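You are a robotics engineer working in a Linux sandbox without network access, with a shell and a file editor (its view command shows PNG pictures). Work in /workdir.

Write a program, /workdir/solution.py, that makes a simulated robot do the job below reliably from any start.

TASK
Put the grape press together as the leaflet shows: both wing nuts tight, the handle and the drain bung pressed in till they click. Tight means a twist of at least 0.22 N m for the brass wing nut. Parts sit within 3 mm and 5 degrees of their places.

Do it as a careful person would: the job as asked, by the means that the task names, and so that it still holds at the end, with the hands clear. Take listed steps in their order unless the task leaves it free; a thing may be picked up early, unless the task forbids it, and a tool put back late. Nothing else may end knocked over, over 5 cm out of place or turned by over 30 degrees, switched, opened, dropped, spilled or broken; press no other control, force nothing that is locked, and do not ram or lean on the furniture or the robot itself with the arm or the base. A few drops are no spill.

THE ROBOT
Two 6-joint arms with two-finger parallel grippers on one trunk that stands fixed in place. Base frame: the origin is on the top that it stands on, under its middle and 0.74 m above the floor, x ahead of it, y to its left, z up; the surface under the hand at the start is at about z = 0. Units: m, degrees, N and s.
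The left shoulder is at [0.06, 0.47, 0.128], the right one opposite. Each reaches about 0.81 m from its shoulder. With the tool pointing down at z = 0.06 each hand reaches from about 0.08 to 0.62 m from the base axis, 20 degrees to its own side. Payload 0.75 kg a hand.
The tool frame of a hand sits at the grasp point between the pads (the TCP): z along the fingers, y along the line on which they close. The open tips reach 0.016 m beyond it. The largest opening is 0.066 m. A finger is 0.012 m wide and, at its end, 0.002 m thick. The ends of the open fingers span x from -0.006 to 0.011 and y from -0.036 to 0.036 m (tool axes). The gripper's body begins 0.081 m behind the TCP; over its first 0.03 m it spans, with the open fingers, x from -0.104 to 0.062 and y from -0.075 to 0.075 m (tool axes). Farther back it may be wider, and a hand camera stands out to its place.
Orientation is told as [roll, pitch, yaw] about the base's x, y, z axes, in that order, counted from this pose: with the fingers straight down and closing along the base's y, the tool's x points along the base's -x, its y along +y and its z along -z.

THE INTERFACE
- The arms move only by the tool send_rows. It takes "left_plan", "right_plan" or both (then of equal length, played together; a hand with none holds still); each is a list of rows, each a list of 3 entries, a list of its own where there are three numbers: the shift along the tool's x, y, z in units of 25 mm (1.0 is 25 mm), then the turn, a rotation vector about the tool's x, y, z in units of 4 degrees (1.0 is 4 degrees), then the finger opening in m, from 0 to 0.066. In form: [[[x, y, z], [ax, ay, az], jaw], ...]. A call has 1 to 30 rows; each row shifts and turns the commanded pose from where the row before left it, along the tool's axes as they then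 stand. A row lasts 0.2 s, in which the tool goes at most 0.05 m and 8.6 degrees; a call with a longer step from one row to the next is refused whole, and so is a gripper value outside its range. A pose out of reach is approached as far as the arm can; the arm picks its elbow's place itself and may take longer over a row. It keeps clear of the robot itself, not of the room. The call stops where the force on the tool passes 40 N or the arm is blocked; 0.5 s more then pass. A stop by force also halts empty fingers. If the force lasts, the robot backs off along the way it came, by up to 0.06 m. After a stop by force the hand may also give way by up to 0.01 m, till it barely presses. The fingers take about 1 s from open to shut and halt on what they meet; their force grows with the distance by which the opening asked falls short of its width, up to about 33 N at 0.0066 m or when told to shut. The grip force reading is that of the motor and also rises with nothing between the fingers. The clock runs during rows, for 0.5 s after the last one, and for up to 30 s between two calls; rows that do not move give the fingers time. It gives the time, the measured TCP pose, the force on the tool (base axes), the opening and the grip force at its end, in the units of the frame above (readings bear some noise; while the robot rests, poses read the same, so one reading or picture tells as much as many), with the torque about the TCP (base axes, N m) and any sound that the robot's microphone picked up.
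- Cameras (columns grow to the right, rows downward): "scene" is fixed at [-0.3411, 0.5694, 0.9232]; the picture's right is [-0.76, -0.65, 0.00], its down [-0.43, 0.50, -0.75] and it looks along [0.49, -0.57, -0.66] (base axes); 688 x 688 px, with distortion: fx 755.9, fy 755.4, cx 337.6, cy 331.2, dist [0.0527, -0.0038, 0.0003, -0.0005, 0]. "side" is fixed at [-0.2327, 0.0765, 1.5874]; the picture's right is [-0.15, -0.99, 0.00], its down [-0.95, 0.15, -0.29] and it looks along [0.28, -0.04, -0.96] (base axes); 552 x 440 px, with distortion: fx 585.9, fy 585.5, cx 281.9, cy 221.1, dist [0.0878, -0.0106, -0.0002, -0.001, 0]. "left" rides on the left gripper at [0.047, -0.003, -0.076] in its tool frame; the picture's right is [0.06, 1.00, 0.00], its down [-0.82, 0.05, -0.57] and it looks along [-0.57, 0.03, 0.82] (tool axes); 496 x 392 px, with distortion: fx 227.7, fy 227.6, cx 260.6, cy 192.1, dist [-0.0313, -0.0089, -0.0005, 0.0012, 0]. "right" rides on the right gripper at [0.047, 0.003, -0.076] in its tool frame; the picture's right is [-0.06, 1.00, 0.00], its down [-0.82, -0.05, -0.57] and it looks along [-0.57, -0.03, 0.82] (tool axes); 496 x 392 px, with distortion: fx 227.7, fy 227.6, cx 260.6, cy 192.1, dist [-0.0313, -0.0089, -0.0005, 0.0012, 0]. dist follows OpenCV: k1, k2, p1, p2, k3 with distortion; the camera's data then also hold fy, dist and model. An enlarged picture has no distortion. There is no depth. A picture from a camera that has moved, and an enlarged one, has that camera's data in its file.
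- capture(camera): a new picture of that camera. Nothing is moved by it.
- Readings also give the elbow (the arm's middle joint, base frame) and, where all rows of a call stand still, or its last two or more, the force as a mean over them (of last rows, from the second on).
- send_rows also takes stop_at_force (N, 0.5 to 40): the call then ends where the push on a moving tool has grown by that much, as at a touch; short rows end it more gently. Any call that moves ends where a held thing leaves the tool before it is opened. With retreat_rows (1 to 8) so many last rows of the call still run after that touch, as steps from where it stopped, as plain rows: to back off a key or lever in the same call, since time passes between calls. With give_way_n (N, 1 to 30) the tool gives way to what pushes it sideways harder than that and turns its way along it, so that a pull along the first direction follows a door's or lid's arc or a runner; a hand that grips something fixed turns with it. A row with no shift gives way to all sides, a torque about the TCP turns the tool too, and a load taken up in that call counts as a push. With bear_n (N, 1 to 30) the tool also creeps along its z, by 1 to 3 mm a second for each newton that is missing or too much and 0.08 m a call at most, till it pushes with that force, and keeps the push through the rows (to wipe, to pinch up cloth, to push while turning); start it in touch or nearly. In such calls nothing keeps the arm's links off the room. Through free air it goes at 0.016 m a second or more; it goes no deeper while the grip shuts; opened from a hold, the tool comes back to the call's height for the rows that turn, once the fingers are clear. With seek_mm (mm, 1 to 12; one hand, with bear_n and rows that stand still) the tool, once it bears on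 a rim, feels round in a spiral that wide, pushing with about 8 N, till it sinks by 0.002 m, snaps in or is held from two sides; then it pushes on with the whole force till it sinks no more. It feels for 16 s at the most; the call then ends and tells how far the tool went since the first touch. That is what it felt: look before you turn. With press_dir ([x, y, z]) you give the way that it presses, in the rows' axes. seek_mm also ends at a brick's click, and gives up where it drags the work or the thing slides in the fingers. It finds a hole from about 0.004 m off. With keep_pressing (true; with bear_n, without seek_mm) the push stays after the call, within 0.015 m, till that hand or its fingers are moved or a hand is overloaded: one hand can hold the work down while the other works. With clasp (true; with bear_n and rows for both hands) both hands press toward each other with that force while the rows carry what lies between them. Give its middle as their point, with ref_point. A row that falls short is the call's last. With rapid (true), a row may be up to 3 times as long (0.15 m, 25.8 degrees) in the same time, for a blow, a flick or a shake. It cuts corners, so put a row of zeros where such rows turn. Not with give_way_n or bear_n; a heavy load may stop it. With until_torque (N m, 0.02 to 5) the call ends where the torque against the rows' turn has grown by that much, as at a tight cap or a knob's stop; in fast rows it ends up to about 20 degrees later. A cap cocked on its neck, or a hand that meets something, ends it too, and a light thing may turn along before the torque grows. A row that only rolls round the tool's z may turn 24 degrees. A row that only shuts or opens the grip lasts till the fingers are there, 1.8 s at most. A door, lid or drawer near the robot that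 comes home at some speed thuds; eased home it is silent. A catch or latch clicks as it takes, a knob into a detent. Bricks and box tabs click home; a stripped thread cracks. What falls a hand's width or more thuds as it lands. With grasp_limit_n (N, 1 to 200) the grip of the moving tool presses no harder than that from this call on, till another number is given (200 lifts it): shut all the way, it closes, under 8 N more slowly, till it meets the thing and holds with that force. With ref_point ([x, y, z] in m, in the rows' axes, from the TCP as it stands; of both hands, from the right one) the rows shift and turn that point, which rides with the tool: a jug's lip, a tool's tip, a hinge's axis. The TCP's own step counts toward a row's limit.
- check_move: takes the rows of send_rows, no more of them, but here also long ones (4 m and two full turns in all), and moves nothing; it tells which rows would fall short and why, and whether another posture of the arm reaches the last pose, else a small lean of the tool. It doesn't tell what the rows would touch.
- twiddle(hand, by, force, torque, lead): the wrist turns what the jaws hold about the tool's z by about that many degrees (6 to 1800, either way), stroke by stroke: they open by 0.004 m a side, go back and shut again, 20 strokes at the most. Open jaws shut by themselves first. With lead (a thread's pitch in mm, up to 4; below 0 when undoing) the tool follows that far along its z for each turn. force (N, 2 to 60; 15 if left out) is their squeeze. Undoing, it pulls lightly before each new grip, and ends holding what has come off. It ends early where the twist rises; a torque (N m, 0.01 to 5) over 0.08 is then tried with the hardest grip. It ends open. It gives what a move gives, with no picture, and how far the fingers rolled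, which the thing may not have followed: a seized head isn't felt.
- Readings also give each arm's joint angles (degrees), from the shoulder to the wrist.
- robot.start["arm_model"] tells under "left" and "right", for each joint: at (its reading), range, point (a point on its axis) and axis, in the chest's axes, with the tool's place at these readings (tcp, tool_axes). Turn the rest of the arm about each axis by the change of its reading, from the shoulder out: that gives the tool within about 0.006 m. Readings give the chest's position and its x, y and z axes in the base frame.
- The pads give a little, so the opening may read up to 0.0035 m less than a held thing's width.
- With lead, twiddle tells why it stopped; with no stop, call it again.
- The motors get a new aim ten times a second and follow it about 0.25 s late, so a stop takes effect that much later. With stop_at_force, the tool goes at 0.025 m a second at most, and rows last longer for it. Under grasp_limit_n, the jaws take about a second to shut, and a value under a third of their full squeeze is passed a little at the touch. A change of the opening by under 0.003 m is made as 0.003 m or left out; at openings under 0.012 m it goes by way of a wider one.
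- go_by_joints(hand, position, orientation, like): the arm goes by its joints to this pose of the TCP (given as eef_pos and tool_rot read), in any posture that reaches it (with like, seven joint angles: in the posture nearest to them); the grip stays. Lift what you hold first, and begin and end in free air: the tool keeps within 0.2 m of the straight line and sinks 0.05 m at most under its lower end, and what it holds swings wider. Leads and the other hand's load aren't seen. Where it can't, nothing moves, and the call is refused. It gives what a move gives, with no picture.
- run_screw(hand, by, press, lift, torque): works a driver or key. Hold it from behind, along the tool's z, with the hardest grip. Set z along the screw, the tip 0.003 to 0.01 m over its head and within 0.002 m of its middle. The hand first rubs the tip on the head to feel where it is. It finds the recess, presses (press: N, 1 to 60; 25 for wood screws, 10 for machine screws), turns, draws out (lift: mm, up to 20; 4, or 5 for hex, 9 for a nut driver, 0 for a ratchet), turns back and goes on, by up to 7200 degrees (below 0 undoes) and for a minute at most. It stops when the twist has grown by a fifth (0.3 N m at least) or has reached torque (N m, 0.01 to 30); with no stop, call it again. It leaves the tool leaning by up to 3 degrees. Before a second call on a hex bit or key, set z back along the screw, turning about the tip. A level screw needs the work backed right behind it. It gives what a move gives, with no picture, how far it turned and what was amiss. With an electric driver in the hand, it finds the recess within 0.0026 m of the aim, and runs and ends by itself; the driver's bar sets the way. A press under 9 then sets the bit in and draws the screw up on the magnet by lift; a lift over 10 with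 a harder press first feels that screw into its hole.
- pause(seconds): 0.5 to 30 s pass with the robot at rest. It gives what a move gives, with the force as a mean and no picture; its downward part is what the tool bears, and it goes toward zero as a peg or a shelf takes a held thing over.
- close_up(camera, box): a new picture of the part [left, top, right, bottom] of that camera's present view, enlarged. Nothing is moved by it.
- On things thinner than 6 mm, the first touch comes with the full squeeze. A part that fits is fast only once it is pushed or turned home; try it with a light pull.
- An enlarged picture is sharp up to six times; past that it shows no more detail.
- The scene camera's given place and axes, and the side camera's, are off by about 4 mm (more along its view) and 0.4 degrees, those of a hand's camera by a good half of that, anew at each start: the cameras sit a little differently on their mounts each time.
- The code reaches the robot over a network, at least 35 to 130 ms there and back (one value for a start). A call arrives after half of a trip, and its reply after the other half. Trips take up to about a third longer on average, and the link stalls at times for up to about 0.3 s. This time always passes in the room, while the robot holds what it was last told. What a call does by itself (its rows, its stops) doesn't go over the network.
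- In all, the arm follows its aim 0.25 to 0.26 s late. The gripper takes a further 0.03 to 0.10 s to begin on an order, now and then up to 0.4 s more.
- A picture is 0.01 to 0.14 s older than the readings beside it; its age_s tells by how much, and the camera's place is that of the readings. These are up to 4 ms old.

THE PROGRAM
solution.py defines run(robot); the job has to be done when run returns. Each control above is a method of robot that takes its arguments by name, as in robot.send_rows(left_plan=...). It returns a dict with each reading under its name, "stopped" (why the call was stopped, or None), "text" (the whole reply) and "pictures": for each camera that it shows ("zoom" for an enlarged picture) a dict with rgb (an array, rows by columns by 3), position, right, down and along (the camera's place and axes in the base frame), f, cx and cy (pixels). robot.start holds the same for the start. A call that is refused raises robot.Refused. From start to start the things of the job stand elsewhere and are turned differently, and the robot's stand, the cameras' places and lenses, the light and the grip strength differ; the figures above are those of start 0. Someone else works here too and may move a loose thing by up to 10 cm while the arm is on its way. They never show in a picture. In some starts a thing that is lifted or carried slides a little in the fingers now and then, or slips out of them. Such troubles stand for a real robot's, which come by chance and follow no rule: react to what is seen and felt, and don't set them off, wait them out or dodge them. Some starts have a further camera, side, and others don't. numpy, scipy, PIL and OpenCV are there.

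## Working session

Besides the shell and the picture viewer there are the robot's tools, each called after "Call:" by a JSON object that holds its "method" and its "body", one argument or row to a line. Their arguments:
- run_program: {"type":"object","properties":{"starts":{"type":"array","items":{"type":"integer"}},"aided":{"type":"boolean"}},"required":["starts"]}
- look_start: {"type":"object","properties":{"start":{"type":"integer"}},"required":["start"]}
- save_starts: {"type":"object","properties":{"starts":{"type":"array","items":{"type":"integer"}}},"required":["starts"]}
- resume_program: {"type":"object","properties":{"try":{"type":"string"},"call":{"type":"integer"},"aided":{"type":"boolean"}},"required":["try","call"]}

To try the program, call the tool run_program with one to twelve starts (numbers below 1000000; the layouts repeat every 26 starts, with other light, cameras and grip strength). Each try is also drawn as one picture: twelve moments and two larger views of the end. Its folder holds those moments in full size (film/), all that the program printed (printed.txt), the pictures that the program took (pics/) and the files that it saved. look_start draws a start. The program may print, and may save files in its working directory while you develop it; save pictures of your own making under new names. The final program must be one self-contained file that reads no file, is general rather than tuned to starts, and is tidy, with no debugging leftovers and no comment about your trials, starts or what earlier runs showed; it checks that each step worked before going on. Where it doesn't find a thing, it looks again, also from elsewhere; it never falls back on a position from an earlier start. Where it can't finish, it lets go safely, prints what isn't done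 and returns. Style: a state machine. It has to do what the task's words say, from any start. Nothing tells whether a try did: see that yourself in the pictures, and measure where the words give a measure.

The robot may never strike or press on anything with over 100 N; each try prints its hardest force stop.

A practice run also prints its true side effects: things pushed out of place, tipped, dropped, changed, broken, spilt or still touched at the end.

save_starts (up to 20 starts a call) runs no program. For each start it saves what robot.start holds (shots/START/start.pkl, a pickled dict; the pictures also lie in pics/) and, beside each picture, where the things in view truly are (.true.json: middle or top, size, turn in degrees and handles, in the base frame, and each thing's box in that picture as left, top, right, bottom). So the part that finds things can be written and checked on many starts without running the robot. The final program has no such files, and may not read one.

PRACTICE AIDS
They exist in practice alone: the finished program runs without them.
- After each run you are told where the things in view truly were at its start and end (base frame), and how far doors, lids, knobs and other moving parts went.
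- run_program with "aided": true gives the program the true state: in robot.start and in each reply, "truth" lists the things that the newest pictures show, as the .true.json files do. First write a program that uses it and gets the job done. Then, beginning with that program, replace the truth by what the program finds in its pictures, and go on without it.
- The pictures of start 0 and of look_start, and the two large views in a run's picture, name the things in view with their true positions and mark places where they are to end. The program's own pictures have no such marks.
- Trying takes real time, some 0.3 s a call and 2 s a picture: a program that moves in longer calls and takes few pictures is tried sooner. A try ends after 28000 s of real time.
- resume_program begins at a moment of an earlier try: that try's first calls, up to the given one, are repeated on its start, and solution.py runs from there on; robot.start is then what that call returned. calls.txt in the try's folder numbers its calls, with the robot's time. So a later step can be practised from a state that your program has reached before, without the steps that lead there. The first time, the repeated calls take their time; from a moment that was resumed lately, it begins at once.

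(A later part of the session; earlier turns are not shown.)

View /workdir/tmp/a.png

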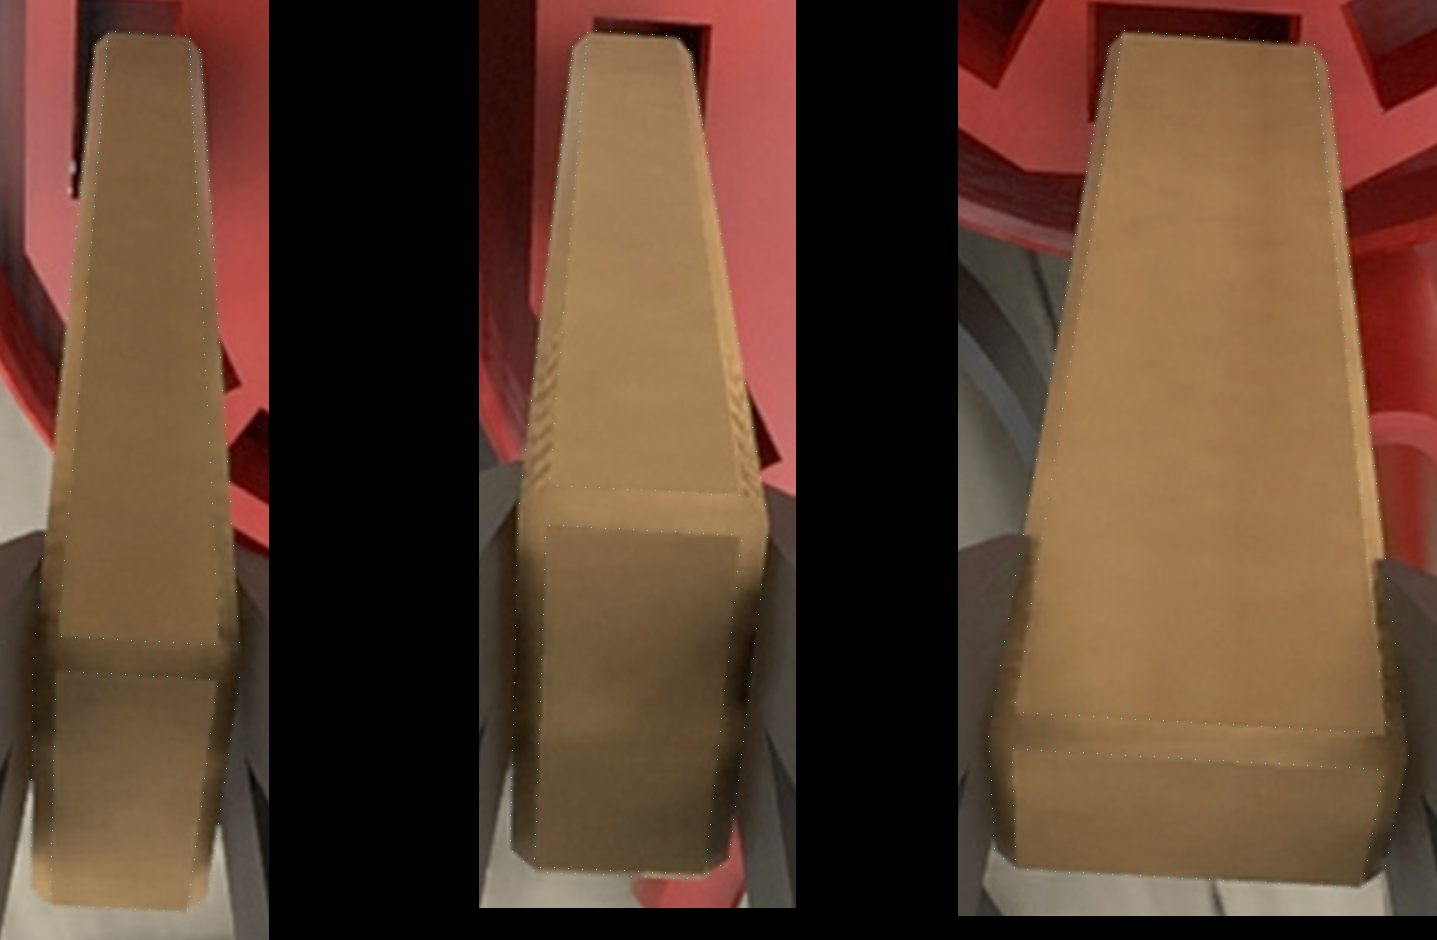

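```bash
cd /workdir && ls && wc -l src/*.py *.py
```

```text
__pycache__
build.py
core.py
dev.py
dims.py
ed.py
hooks.py
kin0.py
mv.py
pics
py
runs
shots
solution.py
src
start0
tmp
tools_m.py
x_1.py
x_steps.py
x_survey.py
   114 src/a_geom.py
   145 src/b_mesh.py
   154 src/c_parts.py
   329 src/d_vision.py
   257 src/e_arm.py
   123 src/f_space.py
   184 src/g_find.py
   130 src/h_cell.py
    51 src/i_plan.py
   116 src/j_hands.py
     9 build.py
  1652 core.py
    81 dev.py
    70 dims.py
     5 ed.py
    49 hooks.py
    25 kin0.py
    10 mv.py
  1690 solution.py
    21 tools_m.py
    38 x_1.py
    19 x_steps.py
    26 x_survey.py
  5298 total
```

```bash
cd /workdir && cat src/a_geom.py src/b_mesh.py src/c_parts.py
```

```text
"""Assembles the grape press with both arms.

The program is a state machine.  Every part is found by fitting a small mesh
model to the pictures.  The hand cameras' views of the bolted base calibrate
each arm, and a friction model of the joints lets it stop where it is wanted.
"""
import itertools
import math

import cv2
import numpy as np
from scipy.ndimage import distance_transform_edt
from scipy.spatial import ConvexHull
from scipy.spatial.transform import Rotation

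MM = 1e-3
DEG = math.pi / 180
UP = np.array([0.0, 0.0, 1.0])
HANDS = ("left", "right")


# ---------------------------------------------------------------- poses

def rot_x(a):
    c, s = math.cos(a), math.sin(a)
    return np.array([[1, 0, 0], [0, c, -s], [0, s, c]])


def rot_y(a):
    c, s = math.cos(a), math.sin(a)
    return np.array([[c, 0, s], [0, 1, 0], [-s, 0, c]])


def rot_z(a):
    c, s = math.cos(a), math.sin(a)
    return np.array([[c, -s, 0], [s, c, 0], [0, 0, 1]])


def turn(w):
    """Rotation matrix of a rotation vector."""
    x, y, z = w
    a = math.sqrt(x * x + y * y + z * z)
    K = np.array([[0, -z, y], [z, 0, -x], [-y, x, 0]])
    if a < 1e-9:
        return np.eye(3) + K
    return np.eye(3) + math.sin(a) / a * K + (1 - math.cos(a)) / (a * a) * K @ K


def turn_vector(R):
    return Rotation.from_matrix(R).as_rotvec()


def pose(p=(0, 0, 0), R=None):
    T = np.eye(4)
    T[:3, 3] = p
    if R is not None:
        T[:3, :3] = R
    return T


def flat_pose(x, y, yaw=0.0, z=0.0):
    return pose((x, y, z), rot_z(yaw))


def inverse(T):
    return pose(-T[:3, :3].T @ T[:3, 3], T[:3, :3].T)


def place(T, points):
    return np.asarray(points, float) @ T[:3, :3].T + T[:3, 3]


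def nudged(T, v):
    """T shifted by v[:3] and turned about its own origin by v[3:], in the outer axes."""
    return pose(T[:3, 3] + v[:3], turn(v[3:6]) @ T[:3, :3])


def offset(A, B):
    """The nudge that takes pose A to pose B."""
    return np.r_[B[:3, 3] - A[:3, 3], turn_vector(B[:3, :3] @ A[:3, :3].T)]


def shifted(T, d):
    return pose(T[:3, 3] + d, T[:3, :3])


def raised(T, dz):
    return shifted(T, UP * dz)


def spun(T, point, angle):
    """T turned about the upright line through a point."""
    return pose(point, rot_z(angle)) @ pose(-point) @ T


def yaw_of(T):
    return math.atan2(T[1, 0], T[0, 0])


def tilt_of(T):
    return math.acos(min(1.0, max(-1.0, T[2, 2])))


def wrap(a, period=2 * math.pi):
    return (a + period / 2) % period - period / 2


def norm(v):
    return float(np.linalg.norm(v))


def unit(v):
    return np.asarray(v, float) / max(norm(v), 1e-12)


# ---------------------------------------------------------------- meshes and solids

RED, OAK, BLACK, TIN, BRASS, PAPER, STEEL = range(7)


class Mesh:
    """Triangles with their materials, and the edges that may show in a picture.

    An edge holds its two corners and the normals of the faces beside it.  The
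    rim of a hole is an edge on a face, with the dark side to its left.
    """

    def __init__(self, corners, faces, material, edges=None, normals=None, rim=None, edge_material=None):
        self.corners = np.asarray(corners, float)
        self.faces = np.asarray(faces, int).reshape(-1, 3)
        self.material = np.broadcast_to(material, len(self.faces))
        if edges is None:
            edges, normals = self._find_edges()
            rim = np.zeros(len(edges), bool)
            edge_material = np.full(len(edges), material)
        self.edges, self.normals, self.rim, self.edge_material = edges, normals, rim, edge_material

    def _find_edges(self):
        a, b, c = (self.corners[self.faces[:, k]] for k in range(3))
        n = np.cross(b - a, c - a)
        n /= np.maximum(np.linalg.norm(n, axis=1, keepdims=True), 1e-18)
        left = {(f[k], f[(k + 1) % 3]): i for i, f in enumerate(self.faces.tolist()) for k in range(3)}
        found = [(u, v, i, left[v, u]) for (u, v), i in left.items()
                 if u < v and (v, u) in left and n[i] @ n[left[v, u]] < 0.99999]
        found = np.array(found)
        return found[:, :2], n[found[:, 2:]]

    def moved(self, p=(0, 0, 0), R=np.eye(3)):
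        return Mesh(self.corners @ R.T + p, self.faces, self.material, self.edges,
                    self.normals @ R.T, self.rim, self.edge_material)


def joined(*meshes):
    first = np.cumsum([0] + [len(m.corners) for m in meshes])
    return Mesh(np.vstack([m.corners for m in meshes]),
                np.vstack([m.faces + k for m, k in zip(meshes, first)]),
                np.concatenate([m.material for m in meshes]),
                np.vstack([m.edges + k for m, k in zip(meshes, first)]),
                np.vstack([m.normals for m in meshes]),
                np.concatenate([m.rim for m in meshes]),
                np.concatenate([m.edge_material for m in meshes]))


def hull(points, material):
    points = np.asarray(points, float)
    h = ConvexHull(points)
    faces = h.simplices.copy()
    a, b, c = (points[faces[:, k]] for k in range(3))
    inward = np.einsum("ij,ij->i", np.cross(b - a, c - a), h.equations[:, :3]) < 0
    faces[inward] = faces[inward][:, ::-1]
    return Mesh(points, faces, material)


def loft(rings, material, closed=False):
    """A skin over equally long rings of points, each running anticlockwise."""
    n, count = len(rings[0]), len(rings)
    faces = []
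    for r in range(count if closed else count - 1):
        lo, hi = r * n, (r + 1) % count * n
        for k in range(n):
            j = (k + 1) % n
            faces += [(lo + k, lo + j, hi + j), (lo + k, hi + j, hi + k)]
    if not closed:
        top = (count - 1) * n
        for k in range(1, n - 1):
            faces += [(0, k + 1, k), (top, top + k, top + k + 1)]
    return Mesh(np.vstack(rings), faces, material)


def circle(r, z, n=24, phase=0.0):
    a = phase + np.arange(n) * 2 * math.pi / n
    return np.stack([r * np.cos(a), r * np.sin(a), np.full(n, z)], 1)


def oblong(x, y, z, bevel=0.0):
    """An x by y rectangle at height z, its corners cut by the bevel."""
    x, y = x / 2, y / 2
    if not bevel:
        return np.array([(x, -y, z), (x, y, z), (-x, y, z), (-x, -y, z)])
    u, v = x - bevel, y - bevel
    return np.array([(x, -v, z), (x, v, z), (u, y, z), (-u, y, z), (-x, v, z), (-x, -v, z), (-u, -y, z), (u, -y, z)])


def lathe(profile, material, n=24, closed=False, phase=0.0):
    return loft([circle(r, z, n, phase) for r, z in profile], material, closed)


def block(x, y, z0, z1, material, bevel=0.0):
    if not bevel:
        return loft([oblong(x, y, z0), oblong(x, y, z1)], material)
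    b, small = bevel, (x - 2 * bevel, y - 2 * bevel)
    return loft([oblong(*small, z0, b / 20), oblong(x, y, z0 + b, b), oblong(x, y, z1 - b, b),
                 oblong(*small, z1, b / 20)], material)


def hole(ring, material):
    """The rim of a hole in a face that looks along +z."""
    n = len(ring)
    edges = np.stack([np.arange(n), (np.arange(n) + 1) % n], 1)
    return Mesh(ring, [], material, edges, np.tile(UP, (n, 2, 1)), np.ones(n, bool), np.full(n, material))


def in_mm(*meshes):
    m = joined(*meshes)
    m.corners = m.corners * MM
    return m



class Solid:
    """A box, or a tube about its z axis, in some frame."""

    def __init__(self, T, half, bore=None):
        self.T, self.half, self.bore = T, np.asarray(half, float), bore
        reach = np.abs(T[:3, :3]) @ self.half
        self.low, self.high = T[:3, 3] - reach, T[:3, 3] + reach

    def moved(self, T):
        return Solid(T @ self.T, self.half, self.bore)

    def distance(self, points):
        local = (points - self.T[:3, 3]) @ self.T[:3, :3]
        if self.bore is None:
            d = np.abs(local) - self.half
        else:
            r = np.hypot(local[:, 0], local[:, 1])
            d = np.stack([np.maximum(r - self.half[0], self.bore - r if self.bore else -1.0),
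                          np.abs(local[:, 2]) - self.half[2]], 1)
        return np.linalg.norm(np.maximum(d, 0), axis=1) + np.minimum(d.max(1), 0)


def box(x, y, z0, z1, at=(0, 0)):
    """A box from sizes in mm."""
    return Solid(pose(np.r_[at, (z0 + z1) / 2] * MM), np.array([x, y, z1 - z0]) * MM / 2)


def tube(radius, z0, z1, bore=0.0, at=(0, 0)):
    """A cylinder or tube from sizes in mm."""
    return Solid(pose(np.r_[at, (z0 + z1) / 2] * MM), np.array([radius, radius, (z1 - z0) / 2]) * MM, bore * MM)


# ---------------------------------------------------------------- the parts (sizes in mm)

POST_Y, SLOT_RADIUS, DECK_Z = 94.0, 58.0, 31.0
SLEEVE_Z, SHOULDER_Z, STUD_Z = 62.8, 160.0, 189.0
DRAIN_X, SPOUT_Z = -106.0, 22.5
SLOT_ANGLES = [(15 + 30 * k) * DEG for k in range(12)]
STAVE_LENGTH, SLOT_FLOOR_Z, RACK_FLOOR_Z = 115.0, 15.0, 8.0
POCKETS = [(x, y) for x in (-46, 0, 46) for y in (-26, 26)]
PINCH = np.array([3.0, 0, 10.0])
X, Y, Z = np.eye(3)


class Grip:
    """The tool's pose in a part's frame, with the part's width there and the opening that clears it."""

    def __init__(self, point, closing, along, tilt, width, opening, cost=0.0, pinch=PINCH):
        axes = np.stack([np.cross(closing, along), closing, along], 1) @ rot_y(-tilt * DEG)
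        self.T = pose(np.asarray(point) * MM, axes) @ pose(-np.asarray(pinch) * MM)
        self.width, self.opening, self.cost = width * MM, opening * MM, cost


class Kind:
    """A sort of thing: its looks, its bulk, the poses it rests in and the ways to hold it.

    `turns` tells how often it looks the same in one turn about its z axis; 0 stands for round.
    """

    def __init__(self, name, pieces, solids, turns, rests=(np.eye(4),), mass=0.0, centre_z=0.0, grips=()):
        self.name, self.mesh, self.solids, self.turns, self.rests = name, in_mm(*pieces), solids, turns, rests
        self.mass, self.centre, self.grips = mass, Z * centre_z * MM, grips
        a, b = (self.mesh.corners[self.mesh.edges[:, k]] for k in (0, 1))
        points = np.vstack([np.linspace(u, v, 2 + int(norm(v - u) / 0.007)) for u, v in zip(a, b)])
        points = points[np.argsort(-np.linalg.norm(points - self.centre, axis=1))]
        points = points[np.unique(np.round(points / 0.007), axis=0, return_index=True)[1]]
        self.balls = np.column_stack([points, np.zeros(len(points))])
        self.radius = float(np.linalg.norm(points - self.centre, axis=1).max())


def around(count):
    return [rot_z(2 * math.pi * k / count) @ X for k in range(count)]


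def base_kind():
    pieces = [lathe([(81.5, 0), (81.5, 21), (79.5, 21), (79.5, 8), (60, 8), (60, 0)], RED, 48, closed=True),
              lathe([(72.8, 5), (72.8, DECK_Z)], RED, 12),
              block(43, 32, 0, SPOUT_Z, RED).moved((-100.5, 0, 0)),
              hole(circle(5.1, SPOUT_Z, 16) + (DRAIN_X, 0, 0), RED)]
    slot = hole(oblong(12.1, 23.2, DECK_Z) + (SLOT_RADIUS, 0, 0), RED)
    pieces += [slot.moved(R=rot_z(a)) for a in SLOT_ANGLES]
    solids = [tube(81.5, 0, 21), tube(72, 0, DECK_Z), box(43, 32, 0, SPOUT_Z, (-100.5, 0)), box(37, 261, 0, 12)]
    for side in (1, -1):
        post = joined(lathe([(9.7, 5), (9.7, SLEEVE_Z)], RED, 16), lathe([(6, 58), (6, SHOULDER_Z)], STEEL, 16),
                      lathe([(4, 155), (4, STUD_Z - 1), (3, STUD_Z)], STEEL, 16))
        pieces += [post.moved((0, side * POST_Y, 0)), block(37, 60.6, 0, 12, RED).moved((0, side * 100.3, 0))]
        solids += [tube(r, 0, z, at=(0, side * POST_Y)) for r, z in ((9.7, SLEEVE_Z), (6, SHOULDER_Z), (4, STUD_Z))]
    return Kind("base", pieces, solids, 1)


def stave_kind():
    grips = [Grip((0, 0, STAVE_LENGTH - 13), closing, -Z, tilt, width, width + 14, cost + abs(tilt - 10) / 40)
             for closing, width, cost in ((X, 12, 0), (-X, 12, 0), (Y, 23, 0.7), (-Y, 23, 0.7))
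             for tilt in (-8, 0, 10, 20, 30)]
    return Kind("stave", [block(12, 23, 0, STAVE_LENGTH, OAK, 1.5)], [box(12, 23, 0, STAVE_LENGTH)], 2,
                mass=0.025, centre_z=STAVE_LENGTH / 2, grips=grips)


def rack_kind(full):
    pieces = [block(136, 97, 0, RACK_FLOOR_Z, OAK)] + [block(29.7, 36.8, 4, 28, OAK).moved((*at, 0)) for at in POCKETS]
    if full:
        pieces += [block(12, 23, RACK_FLOOR_Z, RACK_FLOOR_Z + STAVE_LENGTH, OAK, 1.5).moved((*at, 0)) for at in POCKETS]
    return Kind("rack", pieces, [box(136, 97, 0, RACK_FLOOR_Z), box(122, 89, 0, 28)], 2, centre_z=40 if full else 14)


def hoop_kind():
    pieces = [lathe([(69.5, 0), (69.5, 16), (66, 16), (66, 0)], BLACK, 48, closed=True)]
    for side in (1, -1):
        pieces += [block(40, 26, 0, 16, BLACK).moved((side * 88, 0, 0)), hole(circle(6.8, 16, 16) + (side * POST_Y, 0, 0), BLACK)]
    return Kind("eared hoop", pieces, [tube(69.5, 0, 16, 66), box(40, 26, 0, 16, (88, 0)), box(40, 26, 0, 16, (-88, 0))],
                2, mass=0.15, centre_z=8)


def top_kind():
    pieces = [lathe([(69.5, 0), (69.5, 19), (54.6, 19), (54.6, 16), (66, 16), (66, 0)], TIN, 48, closed=True)]
    return Kind("top hoop", pieces, [tube(69.5, 0, 19, 66), tube(69.5, 16, 19, 54.6)], 0, mass=0.12, centre_z=12)


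def follower_kind():
    pieces = [lathe([(49, 0), (50.5, 1.5), (50.5, 12.5), (49, 14)], OAK, 48), lathe([(15, 5), (15, 81), (13, 83)], OAK),
              lathe([(11, 80), (11, 84)], STEEL)]
    return Kind("follower", pieces, [tube(50.5, 0, 14), tube(15, 0, 84)], 0, mass=0.12, centre_z=20)


def beam_kind():
    pieces = [block(220, 26, 38.5, 54, RED), lathe([(17, 33), (17, 60), (14, 62)], RED),
              lathe([(8, 0), (8, 72)], STEEL, 16), block(10.4, 10.4, 60, 87, STEEL, 1.0)]
    pieces += [hole(circle(4.5, 54, 16) + (side * POST_Y, 0, 0), RED) for side in (1, -1)]
    return Kind("beam", pieces, [box(220, 26, 38.5, 54), tube(17, 33, 62), tube(8, 0, 87)], 2,
                (np.eye(4), pose(Z * 12 * MM)), mass=0.3, centre_z=46)


def nut_kind():
    wing = [(7, 3), (15, 7), (20, 16), (19, 25), (13, 25), (7, 12)]
    pieces = [lathe([(9.5, 0), (9.5, 10), (7, 12)], BRASS), hole(circle(4.2, 12, 12), BRASS)]
    pieces += [hull([(side * x, y, z) for x, z in wing for y in (-2.25, 2.25)], BRASS) for side in (1, -1)]
    return Kind("wing nut", pieces, [tube(9.5, 0, 12), box(40, 4.5, 3, 25)], 2, mass=0.02, centre_z=9)


def handle_kind():
    grip = lathe([(7, 8), (9, 35), (8, 50), (5, 55)], OAK, 16)
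    pieces = [block(24, 24, 15, 35, BLACK, 2.5), block(22, 22, 0, 17, BLACK), hole(oblong(11, 11, 0), BLACK).moved(R=rot_x(math.pi))]
    pieces += [grip.moved((0, 0, 25), rot_y(side * 90 * DEG)) for side in (1, -1)]
    return Kind("handle", pieces, [box(24, 24, 0, 35), box(110, 18, 16, 34)], 2,
                (pose((0, 22 * MM, 12 * MM), rot_x(90 * DEG)),), mass=0.08, centre_z=22)


def bung_kind():
    pieces = [lathe([(9, 12), (9, 30.5), (7.5, 32)], OAK), lathe([(4, 0), (5, 1.5), (5, 14)], OAK, 16)]
    return Kind("bung", pieces, [tube(9, 12, 32), tube(5, 0, 12)], 0,
                (pose((-20 * MM, 0, 9 * MM), rot_y(90 * DEG)),), mass=0.005, centre_z=20)


def cradle_kind():
    pieces = [block(164, 52, 0, 6, OAK)]
    for x in (66, -66):
        pieces += [block(20, 44, 3, 48, OAK).moved((x, 0, 0))] + [block(20, 8, 45, 54, OAK).moved((x, y, 0)) for y in (18, -18)]
    return Kind("cradle", pieces, [box(164, 52, 0, 6), box(20, 44, 0, 54, (66, 0)), box(20, 44, 0, 54, (-66, 0))], 2, centre_z=20)


def leaflet_kind():
    slope = pose(R=rot_y(28 * DEG))
    return Kind("leaflet", [block(2, 421, 0, 292, PAPER).moved(R=slope[:3, :3])],
                [box(40, 431, 0, 297, (15, 0)).moved(slope), box(160, 431, 0, 30, (80, 0))], 1, centre_z=100)


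BASE, STAVE, RACK, FULL_RACK, HOOP, TOP = base_kind(), stave_kind(), rack_kind(False), rack_kind(True), hoop_kind(), top_kind()
FOLLOWER, BEAM, NUT, HANDLE, BUNG, CRADLE = follower_kind(), beam_kind(), nut_kind(), handle_kind(), bung_kind(), cradle_kind()
LEAFLET = leaflet_kind()
BLOCK = Kind("block", [block(40, 40, 0, 20, OAK), hole(circle(5.3, 20, 16), OAK)], [box(40, 40, 0, 20)], 4, centre_z=10)


class Thing:
    """One thing on the bench, in a hand or in the press."""

    def __init__(self, kind, T):
        self.kind, self.T, self.fitted = kind, T, False

    @property
    def centre(self):
        return place(self.T, self.kind.centre)

    def solids(self, T=None):
        return [solid.moved(self.T if T is None else T) for solid in self.kind.solids]
```

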